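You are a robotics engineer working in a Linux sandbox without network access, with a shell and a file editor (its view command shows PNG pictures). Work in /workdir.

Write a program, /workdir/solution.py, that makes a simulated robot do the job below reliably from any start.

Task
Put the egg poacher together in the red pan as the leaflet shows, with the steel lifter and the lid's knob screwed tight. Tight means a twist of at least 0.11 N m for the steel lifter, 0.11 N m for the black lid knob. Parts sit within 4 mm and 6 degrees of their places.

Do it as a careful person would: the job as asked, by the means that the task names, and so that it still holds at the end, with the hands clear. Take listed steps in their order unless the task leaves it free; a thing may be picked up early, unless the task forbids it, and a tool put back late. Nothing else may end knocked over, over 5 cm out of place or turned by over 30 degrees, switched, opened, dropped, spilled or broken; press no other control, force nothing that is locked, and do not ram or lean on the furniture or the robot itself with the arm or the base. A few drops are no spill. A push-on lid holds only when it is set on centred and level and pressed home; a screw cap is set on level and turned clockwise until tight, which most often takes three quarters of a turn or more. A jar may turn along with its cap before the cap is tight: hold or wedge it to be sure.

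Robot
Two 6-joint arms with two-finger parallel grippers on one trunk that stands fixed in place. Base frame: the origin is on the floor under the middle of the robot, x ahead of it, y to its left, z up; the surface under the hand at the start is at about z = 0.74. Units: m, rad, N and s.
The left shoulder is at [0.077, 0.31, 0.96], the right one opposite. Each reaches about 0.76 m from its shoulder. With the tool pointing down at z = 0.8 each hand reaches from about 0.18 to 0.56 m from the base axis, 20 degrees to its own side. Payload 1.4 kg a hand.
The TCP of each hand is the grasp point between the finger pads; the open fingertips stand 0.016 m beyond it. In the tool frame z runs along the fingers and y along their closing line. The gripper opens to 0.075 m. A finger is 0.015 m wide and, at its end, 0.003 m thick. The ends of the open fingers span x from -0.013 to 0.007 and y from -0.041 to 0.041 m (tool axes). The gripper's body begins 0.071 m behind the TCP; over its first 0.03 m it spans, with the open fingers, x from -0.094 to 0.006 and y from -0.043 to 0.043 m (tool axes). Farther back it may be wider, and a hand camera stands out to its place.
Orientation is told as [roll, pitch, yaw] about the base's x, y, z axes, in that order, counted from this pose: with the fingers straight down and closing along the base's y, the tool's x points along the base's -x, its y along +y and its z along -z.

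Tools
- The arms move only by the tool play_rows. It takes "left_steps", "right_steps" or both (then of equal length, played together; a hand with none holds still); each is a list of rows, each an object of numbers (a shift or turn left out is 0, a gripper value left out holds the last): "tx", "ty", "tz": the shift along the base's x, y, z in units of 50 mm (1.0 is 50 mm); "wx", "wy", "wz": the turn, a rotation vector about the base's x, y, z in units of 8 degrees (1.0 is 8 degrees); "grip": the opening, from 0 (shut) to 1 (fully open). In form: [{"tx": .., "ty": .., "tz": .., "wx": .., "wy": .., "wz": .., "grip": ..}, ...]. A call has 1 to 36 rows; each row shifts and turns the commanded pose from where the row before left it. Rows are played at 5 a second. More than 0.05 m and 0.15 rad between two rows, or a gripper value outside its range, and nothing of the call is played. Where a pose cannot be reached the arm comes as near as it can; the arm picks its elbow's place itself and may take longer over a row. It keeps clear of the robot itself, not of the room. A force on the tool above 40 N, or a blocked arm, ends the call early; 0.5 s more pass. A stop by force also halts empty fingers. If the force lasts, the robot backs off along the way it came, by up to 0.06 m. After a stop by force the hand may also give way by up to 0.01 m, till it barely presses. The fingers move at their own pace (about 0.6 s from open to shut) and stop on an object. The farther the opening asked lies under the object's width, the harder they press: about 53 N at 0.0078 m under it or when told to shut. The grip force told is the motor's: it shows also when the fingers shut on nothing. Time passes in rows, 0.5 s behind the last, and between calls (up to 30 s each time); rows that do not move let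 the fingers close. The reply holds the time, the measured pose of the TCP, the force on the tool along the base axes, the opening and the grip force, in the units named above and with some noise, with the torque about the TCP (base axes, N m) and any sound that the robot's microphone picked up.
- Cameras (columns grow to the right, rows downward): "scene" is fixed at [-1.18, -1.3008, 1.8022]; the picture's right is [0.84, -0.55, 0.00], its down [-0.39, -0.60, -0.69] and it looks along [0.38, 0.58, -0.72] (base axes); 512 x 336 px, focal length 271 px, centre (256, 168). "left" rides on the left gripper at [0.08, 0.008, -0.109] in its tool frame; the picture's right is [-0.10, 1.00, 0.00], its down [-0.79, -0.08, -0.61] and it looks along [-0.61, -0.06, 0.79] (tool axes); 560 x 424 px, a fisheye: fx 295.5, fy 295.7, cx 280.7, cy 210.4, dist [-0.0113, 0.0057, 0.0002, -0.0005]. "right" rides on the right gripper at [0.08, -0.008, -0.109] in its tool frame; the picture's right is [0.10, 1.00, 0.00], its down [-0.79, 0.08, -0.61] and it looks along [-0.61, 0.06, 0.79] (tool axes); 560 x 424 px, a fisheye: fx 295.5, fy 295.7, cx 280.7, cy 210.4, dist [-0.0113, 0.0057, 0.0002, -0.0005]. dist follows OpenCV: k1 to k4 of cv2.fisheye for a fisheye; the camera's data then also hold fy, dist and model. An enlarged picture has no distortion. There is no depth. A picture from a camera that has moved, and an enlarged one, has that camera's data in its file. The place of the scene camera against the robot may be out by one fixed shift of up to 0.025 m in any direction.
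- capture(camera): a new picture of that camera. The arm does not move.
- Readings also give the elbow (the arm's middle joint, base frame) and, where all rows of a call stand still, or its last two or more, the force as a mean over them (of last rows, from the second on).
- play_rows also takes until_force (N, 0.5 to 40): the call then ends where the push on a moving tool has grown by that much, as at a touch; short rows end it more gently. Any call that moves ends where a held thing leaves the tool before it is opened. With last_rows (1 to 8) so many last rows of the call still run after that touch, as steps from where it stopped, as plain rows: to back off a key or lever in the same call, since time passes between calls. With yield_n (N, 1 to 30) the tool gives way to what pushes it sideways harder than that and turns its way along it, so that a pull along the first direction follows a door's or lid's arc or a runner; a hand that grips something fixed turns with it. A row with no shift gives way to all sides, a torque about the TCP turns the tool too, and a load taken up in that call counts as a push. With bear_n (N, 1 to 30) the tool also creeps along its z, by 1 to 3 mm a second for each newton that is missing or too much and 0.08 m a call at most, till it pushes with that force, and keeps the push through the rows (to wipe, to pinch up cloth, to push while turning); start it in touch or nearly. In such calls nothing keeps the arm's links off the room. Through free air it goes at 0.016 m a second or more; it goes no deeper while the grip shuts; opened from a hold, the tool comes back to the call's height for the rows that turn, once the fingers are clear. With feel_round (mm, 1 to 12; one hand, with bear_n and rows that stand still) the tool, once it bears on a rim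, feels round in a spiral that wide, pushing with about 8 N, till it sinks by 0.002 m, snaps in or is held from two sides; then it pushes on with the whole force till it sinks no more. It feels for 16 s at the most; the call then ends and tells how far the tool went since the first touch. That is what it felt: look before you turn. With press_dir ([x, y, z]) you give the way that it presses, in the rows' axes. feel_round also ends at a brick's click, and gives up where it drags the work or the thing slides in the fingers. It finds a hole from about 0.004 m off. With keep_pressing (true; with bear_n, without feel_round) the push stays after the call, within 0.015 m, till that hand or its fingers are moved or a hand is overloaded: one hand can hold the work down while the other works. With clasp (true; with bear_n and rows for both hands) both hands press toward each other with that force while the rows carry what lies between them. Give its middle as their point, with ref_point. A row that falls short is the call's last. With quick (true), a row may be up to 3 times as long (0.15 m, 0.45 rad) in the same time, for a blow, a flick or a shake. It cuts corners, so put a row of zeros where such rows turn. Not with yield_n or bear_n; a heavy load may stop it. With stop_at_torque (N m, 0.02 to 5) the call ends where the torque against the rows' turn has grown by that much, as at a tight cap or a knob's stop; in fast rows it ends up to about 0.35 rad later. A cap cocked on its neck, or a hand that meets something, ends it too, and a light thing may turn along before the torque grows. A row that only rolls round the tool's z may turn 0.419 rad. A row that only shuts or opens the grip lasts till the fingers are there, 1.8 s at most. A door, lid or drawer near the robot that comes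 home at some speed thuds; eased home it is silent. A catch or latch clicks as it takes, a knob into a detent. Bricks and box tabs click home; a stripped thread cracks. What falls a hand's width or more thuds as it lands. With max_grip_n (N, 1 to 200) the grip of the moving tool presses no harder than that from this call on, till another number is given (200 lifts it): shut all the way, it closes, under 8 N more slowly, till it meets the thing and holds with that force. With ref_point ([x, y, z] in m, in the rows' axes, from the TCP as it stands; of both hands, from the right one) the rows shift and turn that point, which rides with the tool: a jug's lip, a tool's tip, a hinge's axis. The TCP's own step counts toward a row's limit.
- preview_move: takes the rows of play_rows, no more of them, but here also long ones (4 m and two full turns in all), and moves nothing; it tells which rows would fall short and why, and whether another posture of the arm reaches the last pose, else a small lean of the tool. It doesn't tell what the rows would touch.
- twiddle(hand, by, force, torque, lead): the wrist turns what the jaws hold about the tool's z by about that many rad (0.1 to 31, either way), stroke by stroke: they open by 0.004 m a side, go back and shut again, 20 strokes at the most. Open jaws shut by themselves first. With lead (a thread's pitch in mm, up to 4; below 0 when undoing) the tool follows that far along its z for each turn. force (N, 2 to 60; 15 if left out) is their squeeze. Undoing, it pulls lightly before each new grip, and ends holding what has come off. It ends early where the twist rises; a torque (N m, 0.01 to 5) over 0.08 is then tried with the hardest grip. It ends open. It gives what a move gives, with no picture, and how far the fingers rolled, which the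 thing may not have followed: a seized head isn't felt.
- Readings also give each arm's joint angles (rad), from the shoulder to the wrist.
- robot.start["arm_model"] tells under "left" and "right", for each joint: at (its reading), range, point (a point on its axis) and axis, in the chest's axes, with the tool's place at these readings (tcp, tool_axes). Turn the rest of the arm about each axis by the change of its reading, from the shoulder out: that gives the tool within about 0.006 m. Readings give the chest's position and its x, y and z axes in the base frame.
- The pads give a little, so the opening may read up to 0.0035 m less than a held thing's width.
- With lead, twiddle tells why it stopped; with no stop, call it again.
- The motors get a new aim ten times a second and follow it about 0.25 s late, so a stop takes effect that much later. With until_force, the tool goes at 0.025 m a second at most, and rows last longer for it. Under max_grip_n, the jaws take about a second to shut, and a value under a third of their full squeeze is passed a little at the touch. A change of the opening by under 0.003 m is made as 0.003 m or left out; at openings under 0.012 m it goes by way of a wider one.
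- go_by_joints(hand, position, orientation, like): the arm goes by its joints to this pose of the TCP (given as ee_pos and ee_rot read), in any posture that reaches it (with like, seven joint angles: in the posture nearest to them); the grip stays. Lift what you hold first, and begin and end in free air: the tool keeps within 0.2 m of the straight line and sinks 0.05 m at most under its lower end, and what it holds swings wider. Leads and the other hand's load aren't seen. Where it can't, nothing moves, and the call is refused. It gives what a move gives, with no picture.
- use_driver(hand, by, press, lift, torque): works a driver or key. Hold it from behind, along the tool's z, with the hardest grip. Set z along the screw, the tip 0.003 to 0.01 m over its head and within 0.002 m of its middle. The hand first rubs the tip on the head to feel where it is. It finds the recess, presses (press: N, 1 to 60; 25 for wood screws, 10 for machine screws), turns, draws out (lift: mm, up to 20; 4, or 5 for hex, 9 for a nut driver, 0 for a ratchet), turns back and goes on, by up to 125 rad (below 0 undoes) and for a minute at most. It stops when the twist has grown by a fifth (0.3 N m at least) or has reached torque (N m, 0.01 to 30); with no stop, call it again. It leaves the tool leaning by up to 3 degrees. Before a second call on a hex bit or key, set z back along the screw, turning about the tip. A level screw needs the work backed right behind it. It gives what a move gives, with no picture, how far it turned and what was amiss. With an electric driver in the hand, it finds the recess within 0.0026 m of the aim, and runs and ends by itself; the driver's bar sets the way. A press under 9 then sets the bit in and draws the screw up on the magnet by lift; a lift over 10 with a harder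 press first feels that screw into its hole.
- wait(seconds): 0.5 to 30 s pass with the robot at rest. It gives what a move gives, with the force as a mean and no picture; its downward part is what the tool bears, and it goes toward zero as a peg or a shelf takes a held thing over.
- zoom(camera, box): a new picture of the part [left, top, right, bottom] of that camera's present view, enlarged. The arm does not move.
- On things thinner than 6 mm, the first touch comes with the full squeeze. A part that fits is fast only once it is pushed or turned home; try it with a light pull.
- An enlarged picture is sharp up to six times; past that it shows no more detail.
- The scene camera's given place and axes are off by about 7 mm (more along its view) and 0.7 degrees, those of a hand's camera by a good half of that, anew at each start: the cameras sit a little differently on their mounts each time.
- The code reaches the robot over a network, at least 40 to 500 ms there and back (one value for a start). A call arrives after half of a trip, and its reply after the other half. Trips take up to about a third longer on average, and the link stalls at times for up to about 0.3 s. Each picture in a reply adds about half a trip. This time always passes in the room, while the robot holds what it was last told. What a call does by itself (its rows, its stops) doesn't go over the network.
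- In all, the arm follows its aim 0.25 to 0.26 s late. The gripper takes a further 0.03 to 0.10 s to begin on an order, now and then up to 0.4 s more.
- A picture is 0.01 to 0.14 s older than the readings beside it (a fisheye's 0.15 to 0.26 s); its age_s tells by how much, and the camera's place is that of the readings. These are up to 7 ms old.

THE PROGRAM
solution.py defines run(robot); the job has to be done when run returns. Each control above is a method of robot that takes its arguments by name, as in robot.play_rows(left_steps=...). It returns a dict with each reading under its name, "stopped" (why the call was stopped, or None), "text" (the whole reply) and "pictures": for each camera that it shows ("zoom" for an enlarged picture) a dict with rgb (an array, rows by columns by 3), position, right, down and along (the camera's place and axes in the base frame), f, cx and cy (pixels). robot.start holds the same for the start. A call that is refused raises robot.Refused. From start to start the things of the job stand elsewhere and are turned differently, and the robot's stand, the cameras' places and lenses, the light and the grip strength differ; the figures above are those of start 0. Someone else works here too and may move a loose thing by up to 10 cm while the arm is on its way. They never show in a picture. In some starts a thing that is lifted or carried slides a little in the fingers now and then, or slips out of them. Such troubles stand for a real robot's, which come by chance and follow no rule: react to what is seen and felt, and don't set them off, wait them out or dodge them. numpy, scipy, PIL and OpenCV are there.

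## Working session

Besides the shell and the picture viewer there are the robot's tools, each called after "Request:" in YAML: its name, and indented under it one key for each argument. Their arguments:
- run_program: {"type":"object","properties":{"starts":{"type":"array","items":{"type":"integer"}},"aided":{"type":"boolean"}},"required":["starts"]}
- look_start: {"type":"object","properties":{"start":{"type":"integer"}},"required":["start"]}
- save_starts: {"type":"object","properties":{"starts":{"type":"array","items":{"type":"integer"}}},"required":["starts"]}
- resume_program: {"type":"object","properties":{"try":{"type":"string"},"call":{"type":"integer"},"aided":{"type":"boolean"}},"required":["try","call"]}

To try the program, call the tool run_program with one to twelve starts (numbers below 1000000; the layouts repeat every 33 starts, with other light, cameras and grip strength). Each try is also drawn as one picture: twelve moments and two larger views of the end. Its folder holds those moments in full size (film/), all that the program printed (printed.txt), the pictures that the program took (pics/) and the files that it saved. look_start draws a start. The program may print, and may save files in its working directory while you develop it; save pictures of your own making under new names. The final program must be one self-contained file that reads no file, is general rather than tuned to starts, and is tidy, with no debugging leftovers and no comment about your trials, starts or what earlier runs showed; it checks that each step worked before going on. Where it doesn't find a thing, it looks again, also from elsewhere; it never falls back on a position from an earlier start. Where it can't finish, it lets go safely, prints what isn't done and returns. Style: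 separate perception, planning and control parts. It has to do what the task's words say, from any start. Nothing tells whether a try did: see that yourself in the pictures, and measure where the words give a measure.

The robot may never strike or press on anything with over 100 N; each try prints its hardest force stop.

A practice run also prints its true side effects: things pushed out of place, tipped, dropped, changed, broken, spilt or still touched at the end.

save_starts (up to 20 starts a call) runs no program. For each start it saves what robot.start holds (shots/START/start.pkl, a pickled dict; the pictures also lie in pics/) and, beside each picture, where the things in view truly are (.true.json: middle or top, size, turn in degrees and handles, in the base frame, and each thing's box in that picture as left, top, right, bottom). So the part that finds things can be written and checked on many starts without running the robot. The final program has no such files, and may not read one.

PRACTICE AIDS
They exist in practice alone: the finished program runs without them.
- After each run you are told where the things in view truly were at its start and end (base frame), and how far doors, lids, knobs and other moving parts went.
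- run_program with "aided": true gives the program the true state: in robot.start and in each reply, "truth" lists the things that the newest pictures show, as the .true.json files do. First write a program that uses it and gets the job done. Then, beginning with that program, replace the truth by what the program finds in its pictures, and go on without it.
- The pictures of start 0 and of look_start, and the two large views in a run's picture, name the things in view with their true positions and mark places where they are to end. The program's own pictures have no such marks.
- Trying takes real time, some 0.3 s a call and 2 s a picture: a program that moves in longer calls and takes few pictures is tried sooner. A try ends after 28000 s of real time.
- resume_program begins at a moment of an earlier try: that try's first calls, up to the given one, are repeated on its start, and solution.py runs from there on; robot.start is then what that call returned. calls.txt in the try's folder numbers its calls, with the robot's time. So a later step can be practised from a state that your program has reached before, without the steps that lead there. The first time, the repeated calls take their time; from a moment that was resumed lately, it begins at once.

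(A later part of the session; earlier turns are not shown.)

```bash
cd /workdir; cat src/g_control.py src/b_shapes.py src/e_world.py
```

```text
# ======================================================================================
# Control
# ======================================================================================

ROW_KEYS = ("tx", "ty", "tz", "wx", "wy", "wz")
ROW_UNITS = np.repeat([0.05, 8 * DEG], 3)
ROWS_IN_A_CALL = 36


class Hand:
    """One arm with its gripper and camera, told where the tool is truly to go."""

    def __init__(self, robot, side):
        self.robot, self.side, self.reply = robot, side, robot.start
        picture = robot.start["pictures"][side]
        self.model = ArmModel(side, inverse(self.read_pose) @ given_pose(picture))
        self.lens = View(picture, self.model, self.opening)
        self.push = 0.0  # the upward force that the arm is set to exert

    def reading(self, name):
        return np.array(self.reply[f"{self.side}_{name}"], float)

    @property
    def read_pose(self):
        turn = Rotation.from_euler("xyz", self.reading("ee_rot")).as_rotvec()
        return shift(self.reading("ee_pos")) @ rotate(turn) @ TOOL_DOWN

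    @property
    def q(self):
        return joints_for(self.side, self.read_pose)

    @property
    def pose(self):
        return self.model.tool(self.q)

    @property
    def opening(self):
        return float(self.reading("grip_width"))

    @property
    def force(self):
        """The force on the tool beyond the one that it is set to bear."""
        return self.reading("ft_force") + self.push * Z

    def ask(self, control, **arguments):
        try:
            return control(**arguments)
        except self.robot.Refused as refusal:
            raise Mishap(f"the robot refused a call: {refusal}") from refusal

    def play(self, rows, **options):
        """Plays rows; False if the torque asked for ended them. Any other early end is a mishap."""
        self.reply = self.ask(self.robot.play_rows, **{f"{self.side}_steps": rows}, **options)
        stopped = self.reply["stopped"]
        if stopped:
            self.push = 0.0
        if stopped and not ("stop_at_torque" in options and "torque grew" in stopped):
            raise Mishap(stopped)
        return not stopped

    def step(self, steps, opening=None, rest=1, **options):
        """Takes steps of the pose, a row for each, and rests for some rows."""
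        rows = [dict(zip(ROW_KEYS, row)) for row in (np.reshape(steps, (-1, 6)) / ROW_UNITS).tolist()] + [{}] * rest
        if opening is not None:
            rows[0] = dict(rows[0], grip=opening / FULL_OPENING)
        return all(self.play(rows[k:k + ROWS_IN_A_CALL], **options) for k in range(0, len(rows), ROWS_IN_A_CALL))

    def _aims(self, q, push):
        return forward(self.side, q + give(self.side, q, push * Z))

    def follow(self, path, pace=0.04, **options):
        """Goes along a finely divided path of joint angles, easing in and out; pace is the longest row."""
        aims = self._aims(path, self.push)
        steps = difference(aims[1:], aims[:-1])
        effort = np.maximum(length(steps[:, :3]) / pace, length(steps[:, 3:]) / min(0.13, 8 * pace))
        progress = np.r_[0, np.cumsum(effort + 1e-9)]
        count = int(progress[-1]) + 3
        speeds = np.minimum(np.minimum(np.arange(count), np.arange(count)[::-1]) + 1, 3)
        marks = np.r_[0, np.cumsum(speeds)] / speeds.sum() * progress[-1]
        aims = self._aims(np.stack([np.interp(marks, progress, joint) for joint in path.T], -1), self.push)
        return self.step(difference(aims[1:], aims[:-1]), **options)

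    def glide(self, pose, pace=0.008, **options):
        """Goes to a pose in a straight line, or as near as the arm easily reaches."""
        line = nudged(self.pose, np.linspace(0, difference(pose, self.pose), 20))
        self.follow(np.r_[[self.q], self.model.nearest_joints(line[1:], 0.55)], pace, **options)

    def settle(self, pose, within=0.5 * MM):
        """Makes up for friction and sag till the tool rests at the pose, or bears on something."""
        for _ in range(8):
            miss = difference(pose, self.pose)
            level, height, turn = length(miss[:2]) > within, abs(miss[2]) > 2 * within, length(miss[3:]) > 0.6 * DEG
            if not (level or height or turn) or length(self.force) > 4.5:
                break
            self.step([np.clip(miss * np.repeat([level, height, turn], [2, 1, 3]), -0.02, 0.02)])

    def approach(self, poses, within=0.5 * MM):
        """Goes from pose to pose, and comes to rest exactly at each; False if something holds it up."""
        for pose in poses:
            self.glide(pose)
            self.settle(pose, within)
            if self.pose[2, 3] - pose[2, 3] > 4 * MM and self.force[2] > 4.5:
                return False
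        return True

    def withdraw(self, pose):
        """Goes up to a pose from where it presses on something, though the soft arm has to unbend first."""
        for _ in range(4):
            self.glide(pose, rest=2)
            if pose[2, 3] - self.pose[2, 3] < 4 * MM:
                break

    def drag(self, pose):
        """Goes to a pose against friction, and takes the strain off the soft arm there."""
        lag = np.zeros(6)
        for _ in range(3):
            self.glide(pose, pace=0.004, rest=2)
            lag += difference(pose, self.pose)
        self.step([-lag / 3] * 3, rest=2)

    def touch_down(self, pose):
        """Lowers what is held to a pose and leaves its weight there; returns how far above the pose it rests."""
        self.glide(pose, pace=0.003)
        self.bear(-1.5)
        height = self.pose[2, 3] - pose[2, 3]
        self.bear(0.0)
        return height

    def bear(self, push):
        """Sets the soft arm to exert an upward force, with none sideways: to carry a weight or, below zero, to press."""
        change = difference(self._aims(self.q, push), self._aims(self.q, self.push))
        count = int(abs(push - self.push) / 3) + 1
        if push != self.push:
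            self.push = push
            self.step([change / count] * count)

    def open_to(self, opening):
        self.play([{"grip": min(1.0, opening / FULL_OPENING)}])

    def squeeze(self, force):
        self.play([{"grip": 0.0}, {}, {}], max_grip_n=force)

    def capture(self):
        reply = self.ask(self.robot.capture, camera=self.side)
        return View(reply["pictures"][self.side], self.model, self.opening)

    def zoom_on(self, centre, radius):
        """An enlarged picture of a ball."""
        camera = self.pose @ self.model.mount
        size = np.array(self.lens.rgb.shape[1::-1])
        half = np.clip(self.lens.f * radius / length(centre - place_of(camera)), 47, size[1] // 2)
        middle = np.clip(self.lens.project(centre, camera), half, size - half)
        box = [int(edge) for edge in np.r_[middle - half, middle + half]]
        reply = self.ask(self.robot.zoom, camera=self.side, box=box)
        return View(reply["pictures"]["zoom"], self.model, self.opening)
def stud(foot, top):
    return Lathe([(3, foot, ROUND), (3, top - 1, ROUND), (2.2, top, ROUND), (0, top, UNSEEN)], 2.5)


def pan_handle(end):
    bars = (((97, 30), (113, 30)), ((122, 19), (122, -19)), ((97, -30), (113, -30)))
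    return [rod((end * a[0], a[1], 54.7), (end * b[0], b[1], 54.7), 4.8, 4) for a, b in bars]


LEDGE, RIM, PLATE_TOP, FLANGE, LID_LIP, LID_TOP = np.array([40, 67.5, 1.6, 27, 6.5, 29]) * MM
STUD_LENGTH = 14.4 * MM
HOLES = circle(around(4) + np.pi / 4) * 50.1 * MM

PAN = Shape("pan", [
    Lathe([(0, 0, UNSEEN), (80.7, 1, ROUND), (82.7, 3, ROUND), (82.7, 36.6, UNSEEN), (92.3, 36.6, ROUND),
           (96, 66.5, SHARP), (95.5, 67.5, UNSEEN), (91.5, 67.5, SHARP), (89.8, 39.5, UNSEEN),
           (80.2, 39.5, SHARP), (80.2, 2.4, UNSEEN), (0, 2.4, UNSEEN)], 9)],
    marks=pan_handle(1) + pan_handle(-1), period=180)
HANDLES = np.array([(122, 0, 59), (-122, 0, 59)]) * MM
PLATE = Shape("cup plate", [
    Lathe([(82, 0, UNSEEN), (88.6, 0, ROUND), (88.6, 1.6, SHARP), (82, 1.6, UNSEEN)], 8), stud(1.6, 16)],
    marks=[Lathe([(34, 1.6, UNSEEN), (29, 1.6, SHARP), (29, 0, ROUND), (34, 0, UNSEEN)], 6, shift(hole))
           for hole in HOLES],
    period=90, weight=1.5, sheets=[Lathe([(82, 1.6, UNSEEN), (0, 1.6, UNSEEN)], 8)])
PLATE.cloud = PLATE.cloud[length(PLATE.cloud[:, None, :2] - HOLES[:, :2]).min(1) > 28.9 * MM]
LIFTER = Shape("steel lifter", [
    Lathe([(0, 3, UNSEEN), (3.2, 3, UNSEEN), (3.2, 0, SHARP), (8.4, 0, SHARP), (9, 0.6, ROUND), (9, 15.5, SHARP),
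           (12, 19, SHARP), (12, 32, ROUND), (11.4, 33.4, ROUND), (10, 34, ROUND), (0, 34, UNSEEN)], 2)],
    tilts=(0, 90, 180))
CUP_RIM = [(29, 27, UNSEEN), (32.5, 27, ROUND), (32.5, 29, SHARP), (26.4, 29, SHARP), (25.9, 27, UNSEEN)]
CUP = Shape("cup", [
    Lathe([(0, 0, UNSEEN), (20.1, 0, ROUND), (22.1, 2, ROUND), *CUP_RIM[:-1], (20, 2, UNSEEN), (0, 2, UNSEEN)], 4)],
    marks=[Block((27.6, -7.8, 29), (30.5, 7.8, 45.6), 1.6, 1.6)], period=360, tilts=(0, 68, 20, 165))
LID = Shape("glass lid", [
    Lathe([(85, 0, UNSEEN), (88, 0, ROUND), (88, 6.5, UNSEEN), (97, 6.5, ROUND), (97, 9.4, SHARP),
           (85.3, 11, SHARP), (85, 0, UNSEEN)], 8),
    Lathe([(0, 27, UNSEEN), (16.1, 27, UNSEEN), (16.1, 29, SHARP), (0, 29, UNSEEN)], 3), stud(29, 43.4)],
    weight=3.3, glass=[Lathe([(85, 11, UNSEEN), (55, 21.5, UNSEEN), (16, 27, UNSEEN)], 8)])
KNOB = Shape("lid knob", [
    Lathe([(0, 0, UNSEEN), (11.3, 0, ROUND), (11.9, 0.6, ROUND), (11.9, 21.7, UNSEEN), (19.5, 21.7, ROUND),
           (20, 22.2, ROUND), (20, 31.4, ROUND), (19.2, 33.2, ROUND), (17.4, 34, ROUND), (0, 34, UNSEEN)], 2.5)],
    tilts=(0, 90, 70, 180))
BOARD = Shape("board", [Block((-150, -150, 0), (150, 150, 10), 12, 20)], period=90)
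LEAFLET = Shape("leaflet", [Block((0, -210, 0), (1, 210, 300), 12, pose=spin(Y, 30 * DEG))], period=360)




# ---- What is known of the table ------------------------------------------------------

SEEN_WELL, SURE = 0.45, 0.6  # scores of a fit: enough where a thing is expected, and enough anywhere

# How far a thing may be from its expected pose: along x, y and z, and turned about them.
ROUGHLY, AT_REST, HELD = np.array([(5, 5, 5, 6, 6, 6), (3, 3, 1.2, 1, 1, 3), (1, 1, 1, 1.5, 1.5, 1.5)]) * np.repeat([MM, DEG], 3)


@dataclass(eq=False)
class Thing:
    shape: Shape
    pose: np.ndarray = None  # None while it isn't found
    former: np.ndarray = None  # where it was before it got lost
    candidates: list = field(default_factory=list)  # poses that need a closer look

    @property
    def centre(self):
        return self.shape.centre(self.pose)


def shadow(points, margin=0.0):
    """The cells of the map under a convex body."""
    mask = np.zeros(MAP.shape[:2], np.uint8)
    cv2.fillConvexPoly(mask, cv2.convexHull(np.int32(np.stack(map_cells(points)[::-1], -1))), 1)
    return dilate(mask > 0, 1 + 2 * int(margin / MAP_STEP))


def piled(heights, points):
    """A map of heights with some points added."""
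    heights = heights.copy()
    np.maximum.at(heights, map_cells(points), points[:, 2])
    return heights


def cloud_of(thing):
    return transform(thing.pose, thing.shape.cloud)


def spun_like(shape, pose, reference):
    """Among the poses at which a thing looks the same, the one nearest to a reference."""
    turn = yaw_of(inverse(pose) @ reference)
    return pose @ spin(Z, turn - wrap(turn, shape.period) if shape.period else turn)


class World:
    """The things of the job and the ground that they lie on."""

    def __init__(self):
        self.pan, self.leaflet, self.plate, self.lid, self.knob, self.lifter = (
            Thing(shape) for shape in (PAN, LEAFLET, PLATE, LID, KNOB, LIFTER))
        self.boards, self.cups = [Thing(BOARD) for _ in range(2)], [Thing(CUP) for _ in range(4)]
        self.things = [self.pan, self.leaflet, *self.boards, self.plate, self.lid, *self.cups, self.knob, self.lifter]
        self.assembly = {self.pan: np.eye(4)}  # what is put together so far, with its pose in the pan's frame
        self.table = self.cloth = self.rack = np.zeros(MAP.shape[:2], bool)

    def known(self, *but):
        return [t for t in self.things if t.pose is not None and t.shape is not BOARD and t not in but]

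    def loose(self, *but):
        """The things that may be moved, each by itself."""
        return [t for t in self.things if t.shape not in (BOARD, LEAFLET) and t not in but
                and (t is self.pan or t not in self.assembly)]

    def mount(self, thing, pose):
        self.assembly[thing], thing.pose = inverse(self.pan.pose) @ pose, pose

    def lose(self, thing, former):
        thing.former = former
        for member in self.assembly if thing is self.pan else [thing]:
            member.pose = None

    def move(self, thing, pose):
        """Notes a thing's pose. What is put together moves as one, but the plate may turn in the pan."""
        if thing not in self.assembly:
            thing.pose = pose
            return
        pan = levelled(pose) if thing is self.pan else shift(place_of(pose) - place_of(thing.pose)) @ self.pan.pose
        turn = spin(Z, yaw_of(pose) - yaw_of(thing.pose) if thing is self.plate else 0.0)
        for member, local in self.assembly.items():
            self.assembly[member] = local if member is self.pan else turn @ local
            member.pose = pan @ self.assembly[member]

    def ground(self):
        """The height of the table and the boards, over the map."""
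        ground = np.full(MAP.shape[:2], TABLE_Z, np.float32)
        for board in self.boards:
            if board.pose is not None:
                ground[shadow(cloud_of(board))] = TABLE_Z + 10 * MM
        return ground

    def heights(self, *but):
        """The height of everything but some things, over the map."""
        heights = self.ground() + 9 * MM * self.rack + 45 * MM * self.cloth
        return functools.reduce(piled, map(cloud_of, self.known(*but)), heights)

    def looks(self, thing, views):
        """The shape that a thing shows in some views.

        The rims of the cups that are in count as part of the plate. So they do of the pan,
        in place of its handles, unless both of those are in sight to tell how it is turned.
        """
        rims = [Lathe(CUP_RIM, 5, inverse(thing.pose) @ cup.pose) for cup in self.cups
                if cup in self.assembly and thing in (self.pan, self.plate)]
        if thing is self.pan and not any(view.sees(transform(thing.pose, HANDLES)).all() for view in views):
            return Shape(PAN.name, PAN.solids[:1] + rims)
        return Shape(PLATE.name, PLATE.solids + rims) if rims and thing is self.plate else thing.shape

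    def fit(self, thing, views, spread, pose=None):
        """The thing's pose near where it is expected, and the score of that."""
        limit = np.minimum(spread, np.repeat([1, 2 * spread[0] / thing.shape.radius], 3))
        reaches, pose = np.geomspace(2.4 * spread[0], 1.5 * MM, 3), thing.pose if pose is None else pose
        return fit(self.looks(thing, views), pose, views, limit, self.known(thing), reaches)

    def grounded(self, thing, eye):
        """The pose of a small part, whose distance is hard to see, slid along the line of sight onto the ground."""
        points, ray = cloud_of(thing), thing.centre - eye
        gap = (points[:, 2] - self.ground()[map_cells(points)]).min()
        return shift(-ray / ray[2] * gap * (thing.shape in (LIFTER, KNOB) and abs(gap) < 8 * MM)) @ thing.pose

    def measure(self, thing, view, spread):
        """A thing's pose in one picture and its score: the expected pose refined, unless another fits clearly better."""
        shape, others = self.looks(thing, [view]), self.known(thing)
        pose, score = self.fit(thing, [view], spread, self.grounded(thing, view.eye) if spread is AT_REST else None)
        limit = 0 if spread is HELD else np.pi if thing.shape is CUP else 45 * DEG
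        guesses = [best_spin(shape, thing.pose, [view], others, limit)]
        if spread is HELD and score < SURE:
            guesses = slide_guesses(thing.shape, thing.pose, view.tool)
        other, rival = best_fit(shape, guesses, [view], others, limit)
        if rival > score + 0.03 + 8 / (len(shape.outline(pose, view.eye)[0]) + 1):
            return spun_like(thing.shape, other, thing.pose), rival
        return pose, score

    def map_all(self, views):
        """Finds the table's top by its wood, cloth by its red checks, and all things."""
        wood = erode(pooled(views, TABLE_Z, wooden) > 0.45, 7)
        labels, _ = ndimage.label(wood)
        sizes = np.bincount(labels.ravel())[labels]
        self.table = shadow(MAP[wood & (sizes > 0.3 * sizes[wood].max(initial=0))])
        for thing in self.things[:2]:
            self.search(thing, views)
        red = pooled(views, TABLE_Z + 0.015, reddish, self.known()) > 0.2
        for thing in self.things[2:6]:
            self.search(thing, views)
        self.cloth = dilate(red, 29) & self.table
        for thing in self.things[:6]:
            if thing.pose is not None:
                self.cloth &= ~shadow(cloud_of(thing), 0.04 * (thing in self.things[:2]))
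        for thing in self.things[6:]:
            self.search(thing, views)
        if self.plate.pose is not None:
            self.rack = shadow(cloud_of(self.plate))

    def free_for(self, shape):
        """The cells of the map at which the middle of a thing may lie."""
        free = dilate(self.table, 31) & ~self.cloth
        for other in self.things:
            if other.pose is not None and (other.shape is not BOARD or shape is BOARD):
                free &= ~shadow(cloud_of(other), 0.1 * (shape is BOARD))
        return free

    def guesses(self, thing, views):
        """Rough poses at which a thing may lie, in groups by their spot, and how much each spot stands out."""
        shape, free, grounds = thing.shape, self.free_for(thing.shape), TABLE_Z + np.array([0, 10, 20]) * MM
        traces = {PAN: (RIM, grounds[:1], [0], free),
                  LEAFLET: (0, grounds[:1], np.arange(-30, 30, 1.5) * DEG, erode(self.table, 61)),
                  BOARD: (10 * MM, grounds[:1], np.arange(-45, 45, 2) * DEG, free),
                  PLATE: (PLATE_TOP, grounds, np.arange(0, 90, 10) * DEG, free),
                  LID: (10 * MM, grounds[:2], [0], free)}
        if thing.former is not None:
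            yield [thing.former], 1
        if shape in traces:
            yield trace_guesses(shape, views, *traces[shape]), 1
        else:
            feature, count, area = (yellowish, 2, None) if shape is CUP else (busyness, 9, self.table & ~self.cloth)
            response = blur(pooled(views, TABLE_Z + shape.middle[2] + 2 * MM, feature, self.known(), area), 4) * free
            for i, j in peaks(response, count, 0.04):
                spot = MAP[i, j] + TABLE_Z * Z
                showing = views_of(shape, shape.resting(spot, np.eye(4)), views, self.known())
                yield spot_guesses(shape, spot, showing), response[i, j] / response.max()
        if thing.former is not None and thing is not self.pan:
            spot, showing = shape.centre(thing.former), views_of(shape, thing.former, views, (), count=4)
            for view in showing:
                view.discount([other for other in self.things if other.pose is not None])
            yield fall_guesses(shape, np.r_[spot[:2], TABLE_Z + 0.03], self.heights(self.leaflet), showing), 1

    def search(self, thing, views):
        """Looks for a thing where it was and all over the table; unless it is sure, the candidates are kept."""
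        found = []
        for guesses, weight in self.guesses(thing, views):
            pose, score = best_fit(thing.shape, guesses, views, self.known())
            found += [(score + 0.2 * weight, pose)] * int(score > 0.18)
            if score > SURE + 0.1:
                break
        thing.candidates = [] if any(merit > SURE + 0.15 for merit, _ in found) else best_of(found, 7)
        for pose in best_of(found, 1):
            self.move(thing, pose if thing.former is None or thing is not self.pan else spun_like(PAN, pose, thing.former))
        return max([merit for merit, _ in found], default=0)

    def refind(self, thing, view):
        """Finds how a part lies that is about where it was thought, from an enlarged picture."""
        shape, guesses = thing.shape, [thing.pose]
        if shape.large:
            guesses += list(shift(np.outer([-0.01, 0.01], unit(thing.centre - view.eye))) @ thing.pose)
        elif self.fit(thing, [view], ROUGHLY)[1] < 0.75:
            guesses += spot_guesses(shape, np.r_[thing.centre[:2], cloud_of(thing)[:, 2].min() - 5 * MM], [view])
        pose, score = best_fit(shape, guesses, [view], self.known(thing))
        if score >= SEEN_WELL:
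            self.move(thing, spun_like(shape, pose, thing.pose))
            self.move(thing, self.measure(thing, view, AT_REST)[0])
        return score

    def update(self, views, *but):
        """Checks that the loose things are where they were, and looks for those that aren't."""
        missing, doubtful = [thing for thing in self.loose(*but) if thing.pose is None], []
        for thing in missing:
            self.search(thing, views)
        for thing in self.loose(*but, *missing):
            showing = views_of(thing.shape, thing.pose, views, self.known(thing))
            pose, score = self.fit(thing, showing, ROUGHLY)
            if score > SURE:
                self.move(thing, pose)
            elif len(showing) > 1:
                doubtful.append(thing)
        for thing in doubtful:
            self.lose(thing, thing.pose)
        for thing in self.loose(*but):
            if thing in doubtful or doubtful and thing.pose is None:
                self.search(thing, views)

    def doubted(self, view, *but):
        """The loose things near the hand that a view ought to show, but doesn't."""
        doubted = []
        for thing in self.loose(*but):
            if thing.pose is not None and apart(thing.pose, view.tool) < 0.13 + thing.shape.radius:
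                points, _ = thing.shape.outline(thing.pose, view.eye)
                hidden = [other.shape.hides(other.pose, points, view.eye) for other in self.known(thing)]
                if (view.sees(points) & ~np.any(hidden, 0)).mean() > 0.6 and self.fit(thing, [view], ROUGHLY)[1] < 0.4:
                    doubted.append(thing)
        return doubted
```

```bash
cd /workdir; cat src/e_find.py src/d_fit.py
```

```text
# ---- Finding things on the table -----------------------------------------------------

MAP_STEP = 2 * MM
MAP = level_grid(MAP_STEP, (0.0, 0.9), (-0.7, 0.84))


def map_cells(points):
    """The rows and columns of the map under these points."""
    cells = np.rint((points[..., :2] - MAP[0, 0, :2]) / MAP_STEP).astype(int)
    return tuple(np.moveaxis(np.clip(cells, 0, np.array(MAP.shape[:2]) - 1), -1, 0))


def pooled(views, z, feature, hiders=(), area=None, kind=np.float32):
    """A map of a feature of the pictures on the level z, within an area: its mean over those that see each spot."""
    total, count = np.zeros(MAP.shape[:2], kind), np.full(MAP.shape[:2], 0.5, np.float32)
    for view in views:
        window = tuple(slice(*ends) for ends in map_cells(view.eye + np.array([[-0.45], [0.45]])))
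        image, valid = top_view(view, MAP[window] + z * Z, hiders)
        valid = erode(valid, 5) & (True if area is None else area[window])
        total[window] += feature(image, valid) * valid
        count[window] += valid
    return total / count


def busyness(image, valid):
    """Large where edges of several directions lie close together, as on a small thing."""
    squares = squared_slopes(image) * valid
    edges = squares / np.sqrt(abs(squares) + 0.1)
    return blur(abs(edges), 4) - np.hypot(blur(edges.real, 4), blur(edges.imag, 4))


def peaks(response, count, spacing):
    """The cells of the highest local maxima of a map."""
    cells = np.argwhere((response == ndimage.maximum_filter(response, int(spacing / MAP_STEP))) & (response > 0))
    return cells[np.argsort(-response[tuple(cells.T)])[:count]]


def trace_guesses(shape, views, height, levels, yaws, allowed):
    """Upright poses at which the edges on the table match those that a large thing has at one height."""
    points, tangents = shape.outline(np.eye(4), 3 * Z)
    level = (abs(points[:, 2] - height) < 2 * MM) & (abs(tangents[:, 2]) < 0.1)
    spectra = []
    for yaw in yaws:
        trace = np.zeros(MAP.shape[:2], np.complex64)
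        cells = np.rint(transform(spin(Z, yaw), points[level])[:, :2] / MAP_STEP).astype(int)
        trace[tuple(cells.T)] = -np.exp(2j * (heading(tangents[level]) + yaw))
        spectra.append(fft.fft2(trace).conj())
    guesses = []
    for z in levels:
        edges = fft.fft2(pooled(views, z + height, edginess, kind=np.complex64))
        responses = np.array([blur(fft.ifft2(edges * spectrum).real, 1) for spectrum in spectra])
        guesses += [shift(MAP[i, j] + z * Z) @ spin(Z, yaws[responses[:, i, j].argmax()])
                    for i, j in peaks(responses.max(0) * allowed, 3, 0.05)]
    return guesses


def views_of(shape, pose, views, others, count=5):
    """The nearest views that show a thing's middle."""
    if len(views) == 1:
        return views
    centre = shape.centre(pose)[None]
    showing = [view for view in views if shape.large and view.sees(transform(pose, shape.sparse)).mean() > 0.4
               or view.sees(centre)[0] and not any(o.shape.hides(o.pose, centre, view.eye)[0] for o in others)]
    return sorted(showing, key=lambda view: length(view.eye - centre[0]))[:count]


def scan(shape, pose, views, offsets):
    """The two offsets of a pose at which a thing's outline best runs along the pictures' edges: merits and poses."""
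    merits = np.zeros(len(offsets))
    for view in views:
        points, tangents = (array[::1 + len(array) // 50] for array in shape.outline(pose, view.eye))
        _, normals = view.edge_pixels(points, tangents)
        doubled = np.c_[normals[:, 1] ** 2 - normals[:, 0] ** 2, 2 * normals.prod(1)]
        merits += (sample(view.edges, view.project(points + offsets[:, None])) * doubled).sum(-1).mean(-1)
    first = merits.argmax()
    second = np.where(length((offsets - offsets[first])[:, :2]) > 5 * MM, merits, -np.inf).argmax()
    return [(merits[k], shift(offsets[k]) @ pose) for k in (first, second)]


def spot_guesses(shape, spot, views):
    """The poses at rest near a spot on the ground that best match the pictures' edges, some for each tilt."""
    steps, guesses = np.arange(-20, 21, 2), []
    offsets = lattice(steps, steps, (0, 5, 10) if len(views) > 1 else (5,)) * MM
    for lean in shape.tilts:
        poses = shape.resting(spot, spin(Z, around(1 + int(19.5 * np.sin(lean)))) @ spin(Y, lean))
        found = [entry for pose in poses for entry in scan(shape, pose, views, offsets)]
        guesses += best_of(found, 1 + len(found) // (3 + 4 * len(views)) * 2)
    return guesses


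def fall_guesses(shape, spot, heights, views):
    """The poses that best match the pictures' edges, of a thing that leans anyhow on whatever is round a spot."""
    steps, found = np.arange(-84, 85, 4 if shape.large else 3), []
    offsets = lattice(steps, steps, [0]) * MM
    heights, (rows, columns) = cv2.dilate(heights, np.ones((3, 3))), map_cells(spot + offsets)
    spacing, steepest = (5, 40) if shape.large else (22.5, 180)
    for lean in np.arange(0, steepest + 1, spacing) * DEG:
        for turn in spin(Z, around(1 + int(360 * np.sin(lean) / spacing))) @ spin(Y, lean):
            pose = shape.resting(spot, turn)
            points = transform(pose, shape.sparse[::7])
            across = np.rint((points - spot)[:, :2] / MAP_STEP).astype(int)
            below = heights.take((rows[:, None] + across[:, 0]) * MAP.shape[1] + columns[:, None] + across[:, 1], mode="clip")
            offsets[:, 2] = (below - points[:, 2]).max(1) - 1 * MM
            found += scan(shape, pose, views, offsets)
    return best_of(found, 20)


def slide_guesses(shape, pose, tool):
    """The poses that a held thing may have slid or swung to between the fingers."""
    pads, slides = tool @ shift(PAD), lattice(np.arange(-6, 7) * (7.5 if shape.large else 15) * DEG, (0, 6 * MM))
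    return list(shift(np.outer(-slides[:, 1], Z)) @ pads @ spin(Y, slides[:, 0]) @ inverse(pads) @ pose)


def best_spin(shape, pose, views, others, limit):
    """The pose turned about its own axis, within a limit, if its marks are clearly better found so."""
    options, fine = [], np.arange(-2, 3) * 1.2 * DEG
    for angle in wrap(np.arange(0, shape.period, 6 * DEG), shape.period) if shape.marks and limit else ():
        if abs(angle) <= limit:
            evidence = Evidence(shape, pose @ spin(Z, angle), views, 8 * MM, others, marks_only=True)
            surplus = evidence.surplus(np.outer(fine, np.r_[0, 0, 0, axis_of(pose)]))
            options.append((surplus.max(), angle + fine[surplus.argmax()]) if angle else (surplus.max() + 4, 0.0))
    return pose @ spin(Z, best_of(options, 1)[0]) if options else pose


def best_fit(shape, guesses, views, others, spin_limit=np.pi):
    """The best pose that comes of several rough guesses, and its score."""
    spread, rough, fine = np.repeat([5 * MM, min(12 * DEG, 8 * MM / shape.radius)], 3), [], [(None, 0)]
    for pose in guesses:
        pose, score = fit(shape, pose, views_of(shape, pose, views, others), spread, others, (8 * MM, 4 * MM))
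        rough.append((score, pose))
    tried = []
    for pose in best_of(rough, 3):
        if not any(apart(pose, p) < 4 * MM and axis_of(pose) @ axis_of(p) > 0.99 for p in tried):
            tried.append(pose)
            showing = views_of(shape, pose, views, others)
            pose = best_spin(shape, pose, showing, others, spin_limit)
            fine.append(fit(shape, pose, showing, spread, others, (4 * MM, 2 * MM)))
    return max(fine, key=lambda entry: entry[1])


# ---- Fitting a shape's outline to the edges in pictures ------------------------------

def _softened(view, level):
    return blur(view.rgb, 1.4 ** level)


def softened(view, sigma):
    return _softened(view, round(np.log(max(sigma, 0.7)) / np.log(1.4)))


def edges_near(view, points, tangents, reach):
    """Searches a picture across an outline, up to the reach to either side.

    Returns the directions of search, and for each point the offsets and the worth (0 to 1)
    of its best edges.
    """
    across = unit(np.cross(tangents, points - view.eye))
    pixel = np.median(length(points - view.eye)) / view.f
    step = max(reach / 16, 0.7 * pixel)
    count = int(max(4, reach / step)) + 2
    offsets = np.arange(-count, count + 1) * step
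    uv = view.project(points)
    normal = (view.project(points + step * across) - uv) / step
    along = unit(normal)[:, ::-1] * [-1, 1] * (2 * step / pixel)
    strips = uv[:, None] + offsets[:, None] * normal[:, None] + np.multiply.outer([-1, 0, 1], along)[:, :, None]
    colour = sample(softened(view, 0.8 * step / pixel), strips)
    mean = colour.mean(0)
    strength = length(mean[:, 2:] - mean[:, :-2]) - 0.4 * length(colour[2] - colour[0])[:, 1:-1]
    before, here, after = strength[:, :-2], strength[:, 1:-1], strength[:, 2:]
    contrast = np.maximum(here, 0) / (length(mean[:, 2:-2]) + 60)
    worth = contrast ** 2 / (contrast ** 2 + 0.025 ** 2) * (here > before) * (here >= after)
    places = offsets[2:-2] + 0.5 * step * (after - before) / np.maximum(2 * here - before - after, 1e-6)
    best = np.argsort(-worth, axis=1)[:, :4]
    return across, np.take_along_axis(places, best, 1), np.take_along_axis(worth, best, 1), step


def alignment(view, points, tangents):
    """How well the picture's contours run along an outline at each point, however faint they are: -1 to 1."""
    uv, normals = view.edge_pixels(points, tangents)
    step = max(0.2 * MM * view.f / np.median(length(points - view.eye)), 1.0)
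    along, across = step * lattice(range(-4, 5), range(-2, 3)).T[..., None, None]
    patches = sample(softened(view, step), uv + across * normals + along * normals[:, ::-1] * [-1, 1])
    slopes = np.gradient(np.log(patches.reshape(9, 5, -1, 3) + 20), axis=(0, 1))
    lengthwise, crosswise = ((slope[1:-1, 1:-1] ** 2).mean((0, 1, 3)) for slope in slopes)
    return (crosswise - lengthwise) / (crosswise + lengthwise + 0.005 ** 2)


class Evidence:
    """The edges near a shape's outline in some pictures, as a function of a small step of its pose."""

    def __init__(self, shape, pose, views, reach, others=(), marks_only=False):
        self.centre, self.count, self.sights, found = shape.centre(pose), 0, [], []
        for view in views:
            points, tangents = shape.outline(pose, view.eye, marks_only)
            seen = view.sees(points)
            for other in others:
                if other.shape.may_hide(other.pose, self.centre, shape.radius, view.eye):
                    seen &= ~other.shape.hides(other.pose, points, view.eye)
            if seen.sum() >= 8:
                across, places, worth, step = edges_near(view, points[seen], tangents[seen], reach)
                slopes = np.c_[across, np.cross(points[seen] - self.centre, across)]
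                slack = np.hypot(1.3 * step, (0.15 if len(views) == 1 else 0.6) * MM)
                found.append((slopes / slack, places / slack, worth))
                self.count += len(worth)
                self.sights.append((view, points[seen], tangents[seen]))
        found = found or [(np.zeros((1, 6)), np.zeros((1, 4)), np.zeros((1, 4)))]
        self.slopes, self.places, self.worth = (np.vstack(column) for column in zip(*found))

    def matches(self, steps, stride=1):
        misses = self.places[::stride].astype(np.float32) - (steps @ self.slopes[::stride].T).astype(np.float32)[..., None]
        return self.worth[::stride].astype(np.float32) * np.exp(-0.5 * misses ** 2)

    def score(self, steps, stride=1):
        return self.matches(steps, stride).max(-1).mean(-1)

    def verdict(self, step):
        """The share of the outline that is found, by its edges and by its direction; less where little is in sight."""
        aligned = sum(alignment(view, transform(self.motion(step), points), tangents).sum()
                      for view, points, tangents in self.sights)
        return (self.score(step) * self.count + aligned) / 2 / (self.count + 10)

    def motion(self, step):
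        return shift(self.centre + step[:3]) @ rotate(step[3:]) @ shift(-self.centre)

    def surplus(self, steps):
        """How many more of the outline's points are found than by chance."""
        return (self.score(steps) - 0.3) * self.count

    def search(self, spread):
        """The best step among random ones, drawn ever closer round the best."""
        random, centre, width = np.random.default_rng(0), np.zeros(6), spread
        for _ in range(4):
            steps = np.r_[[centre], centre + width * random.normal(size=(400, 6))]
            merit = self.score(steps, 1 + len(self.slopes) // 200) - 0.004 * ((steps / spread) ** 2).sum(1)
            centre, width = steps[merit.argmax()], 0.55 * width
        return centre

    def refine(self, step, offset, spread):
        """Weighted least squares from a step, held by a prior from which the pose is already offset."""
        rows = np.arange(len(self.slopes))
        for _ in range(6):
            matches = self.matches(step)
            best = matches.argmax(1)
            weighted = self.slopes.T * matches[rows, best] * 40 / len(rows)
            step = np.linalg.solve(weighted @ self.slopes + np.diag(spread ** -2.0),
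                                   weighted @ self.places[rows, best] - offset / spread ** 2)
        return step


def fit(shape, pose, views, spread, others=(), reaches=(12 * MM, 4 * MM, 1.5 * MM)):
    """The pose near a given one that best lays the shape's outline on the pictures' edges.

    The spread tells how far off the given pose may be. Returns the pose and its score.
    """
    total = np.zeros(6)
    for reach in reaches:
        evidence = Evidence(shape, pose, views, reach, others)
        limit = np.repeat([0.4 * reach, 0.4 * reach / shape.radius], 3)
        step = evidence.refine(evidence.search(np.minimum(spread, limit)), total, spread)
        pose, total = evidence.motion(step) @ pose, total + step
    return pose, evidence.verdict(step)
```

```bash
cd /workdir; cat src/c_view.py
```

```text
# ======================================================================================
# Perception
# ======================================================================================

def sample(image, uv):
    """Bilinear samples of an image at an array of pixel positions."""
    flat = np.asarray(uv, np.float32).reshape(-1, 2)
    padded = np.zeros((len(flat) // 1024 * 1024 + 1024, 2), np.float32)
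    padded[:len(flat)] = flat
    values = cv2.remap(image, padded.reshape(-1, 1024, 2), None, cv2.INTER_LINEAR)
    return values.reshape(len(padded), -1)[:len(flat)].reshape(np.shape(uv)[:-1] + image.shape[2:])


def blur(image, sigma):
    return cv2.GaussianBlur(image, (0, 0), sigma)


def squared_slopes(image):
    """The gradient of a picture's logarithm as a complex number (down, right), squared."""
    soft = np.log(blur(image, 0.8) + 20)
    return ((cv2.Sobel(soft, -1, 0, 1) + 1j * cv2.Sobel(soft, -1, 1, 0)) ** 2).mean(-1)


def edginess(image, _=None, faint=0.3):
    """Near one on an edge that is more than faint, with twice the angle of its normal as the phase."""
    squares = squared_slopes(image)
    return squares / (abs(squares) + faint ** 2)


def given_pose(picture):
    axes = np.array([picture["right"], picture["down"], picture["along"]]).T
    return shift(picture["position"]) @ rotate(Rotation.from_matrix(axes).as_rotvec())


class View:
    """A hand camera's picture, with the true pose of the camera and what the hand hides."""

    def __init__(self, picture, model, opening):
        self.picture, self.side, self.opening = picture, model.side, opening
        self.rgb = picture["rgb"].astype(np.float32)
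        self.f = picture["f"]
        self.focal = np.array([picture["f"], picture.get("fy", picture["f"])])
        self.centre = np.array([picture["cx"], picture["cy"]])
        self.lens = picture["dist"] if picture.get("model") == "fisheye" else None
        read_tool = given_pose(picture) @ inverse(model.given_mount)
        self.q = joints_for(self.side, read_tool)
        self.place(model)

    def place(self, model, pose=None):
        self.pose = model.tool(self.q) @ model.mount if pose is None else pose
        self.tool = self.pose @ inverse(model.mount)
        self.eye = self.pose[:3, 3]
        self.free = self._free_mask()

    def edges(self):
        scale = min(1, 450 / self.f)
        edges = edginess(cv2.resize(self.rgb, None, fx=scale, fy=scale, interpolation=cv2.INTER_AREA), faint=0.13)
        edges = blur(np.dstack([edges.real, edges.imag]), scale * self.f / 300)
        return cv2.resize(edges, self.free.shape[::-1]) * self.free[..., None]

    def discount(self, things):
        """Takes the outlines of known things out of the picture's edges."""
        for thing in things:
            points, tangents = thing.shape.outline(thing.pose, self.eye)
            dashes = self.project(points[:, None] + np.array([[-5 * MM], [5 * MM]]) * tangents[:, None])
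            cv2.polylines(self.edges, np.int32(np.rint(dashes)), False, (0, 0), 4)

    def _bend(self, angle):
        return 1 + np.polyval(np.r_[self.lens[::-1], 0], angle ** 2)

    def project(self, points, pose=None):
        pose = self.pose if pose is None else pose
        local = (points - pose[:3, 3]) @ pose[:3, :3]
        if self.lens is None:
            scale = 1 / np.maximum(local[..., 2], 1e-4)
        else:
            radius = np.hypot(local[..., 0], local[..., 1]) + 1e-12
            angle = np.arctan2(radius, local[..., 2])
            scale = angle * self._bend(angle) / radius
        return self.centre + self.focal * local[..., :2] * scale[..., None]

    def local_rays(self, uv):
        xy = (uv - self.centre) / self.focal
        if self.lens is None:
            return unit(np.concatenate([xy, np.ones_like(xy[..., :1])], -1))
        bent = angle = np.linalg.norm(xy, axis=-1, keepdims=True)
        for _ in range(4):
            angle = bent / self._bend(angle)
        return np.concatenate([unit(xy) * np.sin(angle), np.cos(angle)], -1)

    def on_level(self, uv, z):
        """Where the rays through these pixels meet the level z."""
        rays = self.local_rays(np.asarray(uv, float)) @ self.pose[:3, :3].T
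        return self.eye + rays * (z - self.eye[2]) / np.minimum(rays[..., 2:], -1e-3)

    def edge_pixels(self, points, tangents, pose=None):
        """Where an outline's points fall in the picture, and its normals there."""
        uv = self.project(points, pose)
        along = unit(self.project(points + 1e-4 * tangents, pose) - uv)
        return uv, along[..., ::-1] * [-1, 1]

    def hide(self, mask, points):
        """Clears the picture of a convex body in a mask."""
        hull = cv2.convexHull(np.int32(np.clip(self.project(points), -3000, 3000)))
        cv2.fillConvexPoly(mask, hull, 0)

    def _free_mask(self):
        mask = np.ones(self.rgb.shape[:2], np.uint8)
        for hull in hand_hulls(self.opening):
            self.hide(mask, transform(self.tool, hull))
        if self.lens is not None:
            rows, columns = np.indices(mask.shape)
            mask[np.hypot(columns - self.centre[0], rows - self.centre[1]) > 1.04 * self.f] = 0
        size = 2 * int(max(2, self.f / 250)) + 1
        return cv2.erode(mask, np.ones((size, size)), borderValue=0).astype(np.float32)

    def sees(self, points):
        return sample(self.free, self.project(points)) > 0.99


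def level_grid(step, x_range, y_range):
    """The points of a map on the floor, with x along its rows and y along its columns."""
    x, y = np.meshgrid(np.arange(*x_range, step), np.arange(*y_range, step), indexing="ij")
    return np.stack([x, y, np.zeros_like(x)], -1)


def top_view(view, grid, hiders=()):
    """The picture laid onto a level grid, and where it is valid."""
    uv, free = view.project(grid), view.free.copy()
    for thing in hiders:
        view.hide(free, transform(thing.pose, thing.shape.sparse))
    return sample(view.rgb, uv), (sample(free, uv) > 0.99) & (length(grid - view.eye) < 0.55)


def erode(mask, size):
    return cv2.erode(mask.astype(np.uint8), np.ones((size, size))) > 0


def dilate(mask, size):
    return ~erode(~mask, size)


def reddish(image, _=None):
    red, green, blue = np.moveaxis(blur(image, 1.2), -1, 0)
    return (red > 1.5 * green) & (green < 1.5 * blue) & (blue < 1.8 * green)


def yellowish(image, _=None):
    red, green, blue = np.moveaxis(blur(image, 1.2), -1, 0)
    return (green > 1.7 * blue) & (red > 0.9 * green) & (red < 1.55 * green)


def wooden(image, _=None):
    red, green, blue = np.moveaxis(blur(image, 1.2), -1, 0)
    return (red > 1.15 * blue + 4) & (red < 1.45 * green) & (green < 1.65 * blue)


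def balance(views):
    """Takes the colour cast out of one camera's pictures of the table, by their two main tints: wood and grey."""
    grid = level_grid(8 * MM, (0.0, 0.9), (-0.8, 0.8)) + TABLE_Z * Z
    logs = np.log(np.vstack([image[valid] for image, valid in (top_view(view, grid) for view in views)]) + 1)
    tints = logs - logs[:, 1:2]
    between = tints.mean(0)
    for _ in range(6):
        warm = (tints - between) @ (1, 0, -1) > 0
        between = (np.median(tints[warm], 0) + np.median(tints[~warm], 0)) / 2
    for view in views:
        view.rgb *= (1.08, 1, 0.89) / np.exp(between)


def strongest_edges(profile, offsets):
    """The offset and height of the peak in each row of edge strengths."""
    best = np.clip(profile.argmax(1), 1, len(offsets) - 2)
    before, peak, after = (profile[np.arange(len(best)), best + k] for k in (-1, 0, 1))
    fraction = 0.5 * (after - before) / np.maximum(2 * peak - before - after, 1e-9)
    return offsets[best] + np.clip(fraction, -1, 1) * (offsets[1] - offsets[0]), peak


def best_of(scored, count):
    return [item for _, item in sorted(scored, key=lambda entry: -entry[0])[:count]]


def jacobian(function, x, step=1e-5):
    value = function(x)
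    return np.stack([(function(x + step * e) - value) / step for e in np.eye(len(x))], -1)


# ---- Calibration: the readings are some degrees off, anew at each start ---------------

def finger_edges(views, model):
    """Finds the open fingers' outline in the mean of one camera's pictures.

    Returns the outline's points in the tool frame, their pixels and the normals there.
    """
    half = 500 * views[0].opening
    lines = (((-8.7, 0, 14), (-35.05, 0, -25)), ((7.7, 5.3, -6), (7.7, 1.73, 14)),
             ((7.7, 17.8, -40), (7.7, 6.16, -12)))
    points, tangents = [], []
    for sign, (a, b) in itertools.product((1, -1), lines):
        a, b = ((np.array(p) + [0, half, 0]) * [1, sign, 1] * MM for p in (a, b))
        points += list(np.linspace(a, b, 14)[1:-1])
        tangents += [unit(b - a) * sign] * 12
    points, tangents, view = np.array(points), np.array(tangents), views[0]
    grey = np.mean([v.rgb for v in views], axis=(0, 3))
    soft = blur(np.log(grey + 10), 1.5)
    _, normals = view.edge_pixels(points, tangents, model.mount)
    steps, best = np.arange(-16, 17), []
    for z in steps:
        uv = view.project(points - lattice(steps, steps, [z])[:, None] * MM, model.mount)
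        contrast = np.clip(sample(soft, uv + 2 * normals) - sample(soft, uv - 2 * normals), -0.3, 0.3).mean(1)
        best.append((contrast.max(), uv[contrast.argmax()].copy()))
    uv = best_of(best, 1)[0]
    offsets = np.arange(-4, 4.1, 0.5)
    line = uv[:, None] + offsets[:, None] * normals[:, None]
    sharp = blur(grey, 0.8)
    rise = sample(sharp, line + normals[:, None]) - sample(sharp, line - normals[:, None])
    return points, uv + strongest_edges(rise, offsets)[0][:, None] * normals, normals


def grain_features(view):
    """SIFT features of the table's wood grain: their places, descriptors and rays."""
    step = 1.25 * MM
    grid = level_grid(step, (0.14, 0.9), view.eye[1] + np.array([-0.45, 0.45])) + TABLE_Z * Z
    image, valid = top_view(view, grid)
    mask = erode(valid & wooden(image), 7)
    grey, weight = image.mean(-1), mask.astype(np.float32)
    grain = blur(grey, 0.7) * (blur(weight, 8) + 1e-6) / (blur(grey * weight, 8) + 1e-3) - 1
    grain = np.clip(128 + 700 * grain * weight, 0, 255).astype(np.uint8)
    sift = cv2.SIFT_create(1500, contrastThreshold=0.01)
    found = {k.pt: k for k in sift.detect(grain, erode(mask, 5).astype(np.uint8))}
    keys, descriptors = sift.compute(grain, [cv2.KeyPoint(*k.pt, k.size, 0) for k in found.values()])
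    places = grid[0, 0] + np.array([(k.pt[1], k.pt[0], 0) for k in keys]).reshape(-1, 3) * step
    return places[:, :2], descriptors, view.local_rays(view.project(places))


def grain_matches(views):
    """Spots of the table seen in two pictures: the pictures' numbers and the two rays."""
    features, numbers, rays = [grain_features(v) for v in views], [], []
    for i, j in itertools.combinations(range(len(views)), 2):
        (xy_i, sift_i, rays_i), (xy_j, sift_j, rays_j) = features[i], features[j]
        if min(len(xy_i), len(xy_j)) < 20:
            continue
        pairs = np.array([(a.queryIdx, a.trainIdx) for a, b in cv2.BFMatcher().knnMatch(sift_i, sift_j, 2)
                          if a.distance < 0.8 * b.distance], int).reshape(-1, 2)
        pairs = pairs[np.linalg.norm(xy_i[pairs[:, 0]] - xy_j[pairs[:, 1]], axis=1) < 0.12]
        if len(pairs) < 12:
            continue
        _, agree = cv2.findHomography(xy_i[pairs[:, 0]], xy_j[pairs[:, 1]], cv2.RANSAC, 1.5 * MM)
        pairs = pairs[agree[:, 0] > 0]
        if len(pairs) >= 12:
            for a, b in pairs[::1 + len(pairs) // 80]:
                numbers.append((i, j))
                rays.append((rays_i[a], rays_j[b]))
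    return np.array(numbers, int).reshape(-1, 2), np.array(rays).reshape(-1, 2, 3)


def calibrate(views, models):
    """Fits each arm's joint offsets and camera mount, and each picture's pose.

    The wood grain has to agree between all pictures, and the fingers have to lie where the
    camera sees them. Returns the new arm models and the median misfit on the table.
    """
    numbers, rays = grain_matches(views)
    own = {s: [i for i, v in enumerate(views) if v.side == s] for s in SIDES}
    fingers = {s: finger_edges([views[i] for i in own[s]], models[s]) for s in SIDES}
    play = np.repeat([0.6 * MM, 0.1 * DEG], 3)
    poses, joints = np.array([v.pose for v in views]), np.array([v.q for v in views])
    errors, count = np.array([models[s].errors for s in SIDES]), len(views)
    size = 6 * count + errors.size

    def spots(step):
        moved = nudged(poses, step)[numbers]
        world = np.einsum("nkij,nkj->nki", moved[..., :3, :3], rays)
        return moved[..., :2, 3] + world[..., :2] * (TABLE_Z - moved[..., 2:3, 3]) / world[..., 2:]

    def arm_misfit(side, error):
        model = ArmModel(side, models[side].given_mount, error)
        points, uv, normals = fingers[side]
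        outline = ((views[own[side][0]].project(points, model.mount) - uv) * normals).sum(1)
        cameras = difference(poses[own[side]], model.tool(joints[own[side]]) @ model.mount)
        return np.r_[(cameras / play).ravel(), (error - model.USUAL) / model.SPREAD, outline / 0.3]

    for tolerance in np.geomspace(40 * MM, 0.8 * MM, 14).tolist() + [0.8 * MM] * 4:
        gaps = -np.diff(spots(np.zeros(6)), axis=1)[:, 0]
        weight = 1 / (1.5 * MM) / np.sqrt(1 + (gaps ** 2).sum(1) / tolerance ** 2)
        slopes = jacobian(spots, np.zeros(6)) * np.array([1, -1])[:, None, None] * weight[:, None, None, None]
        rows = np.broadcast_to(2 * np.arange(len(gaps))[:, None, None, None] + np.arange(2)[:, None], slopes.shape)
        columns = np.broadcast_to(6 * numbers[:, :, None, None] + np.arange(6), slopes.shape)
        table = sparse.csr_matrix((slopes.ravel(), (rows.ravel(), columns.ravel())), (gaps.size, size))
        normal, pull = (table.T @ table).toarray(), table.T @ (gaps * weight[:, None]).ravel()
        for k, side in enumerate(SIDES):
            misfit = arm_misfit(side, errors[k])
            block = np.zeros((len(misfit), size))
            block[:, 6 * count + 15 * k:][:, :15] = jacobian(lambda e: arm_misfit(side, e), errors[k])
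            for row, i in enumerate(own[side]):
                block[6 * row:6 * row + 6, 6 * i:6 * i + 6] = np.diag(1 / play)
            trust, edge = np.ones(len(misfit)), slice(-len(fingers[side][0]), None)
            trust[edge] /= 1 + (misfit[edge] * 0.5 * MM / tolerance) ** 2
            normal, pull = normal + block.T * trust @ block, pull + block.T * trust @ misfit
        step = -np.linalg.solve(normal, pull)
        poses = nudged(poses, step[:6 * count].reshape(-1, 6))
        errors = errors + step[6 * count:].reshape(2, -1)
    fitted = {s: ArmModel(s, models[s].given_mount, e) for s, e in zip(SIDES, errors)}
    for view, pose in zip(views, poses):
        view.place(fitted[view.side], pose)
    return fitted, np.median(np.linalg.norm(gaps, axis=1)) if len(gaps) > 200 else np.inf
```

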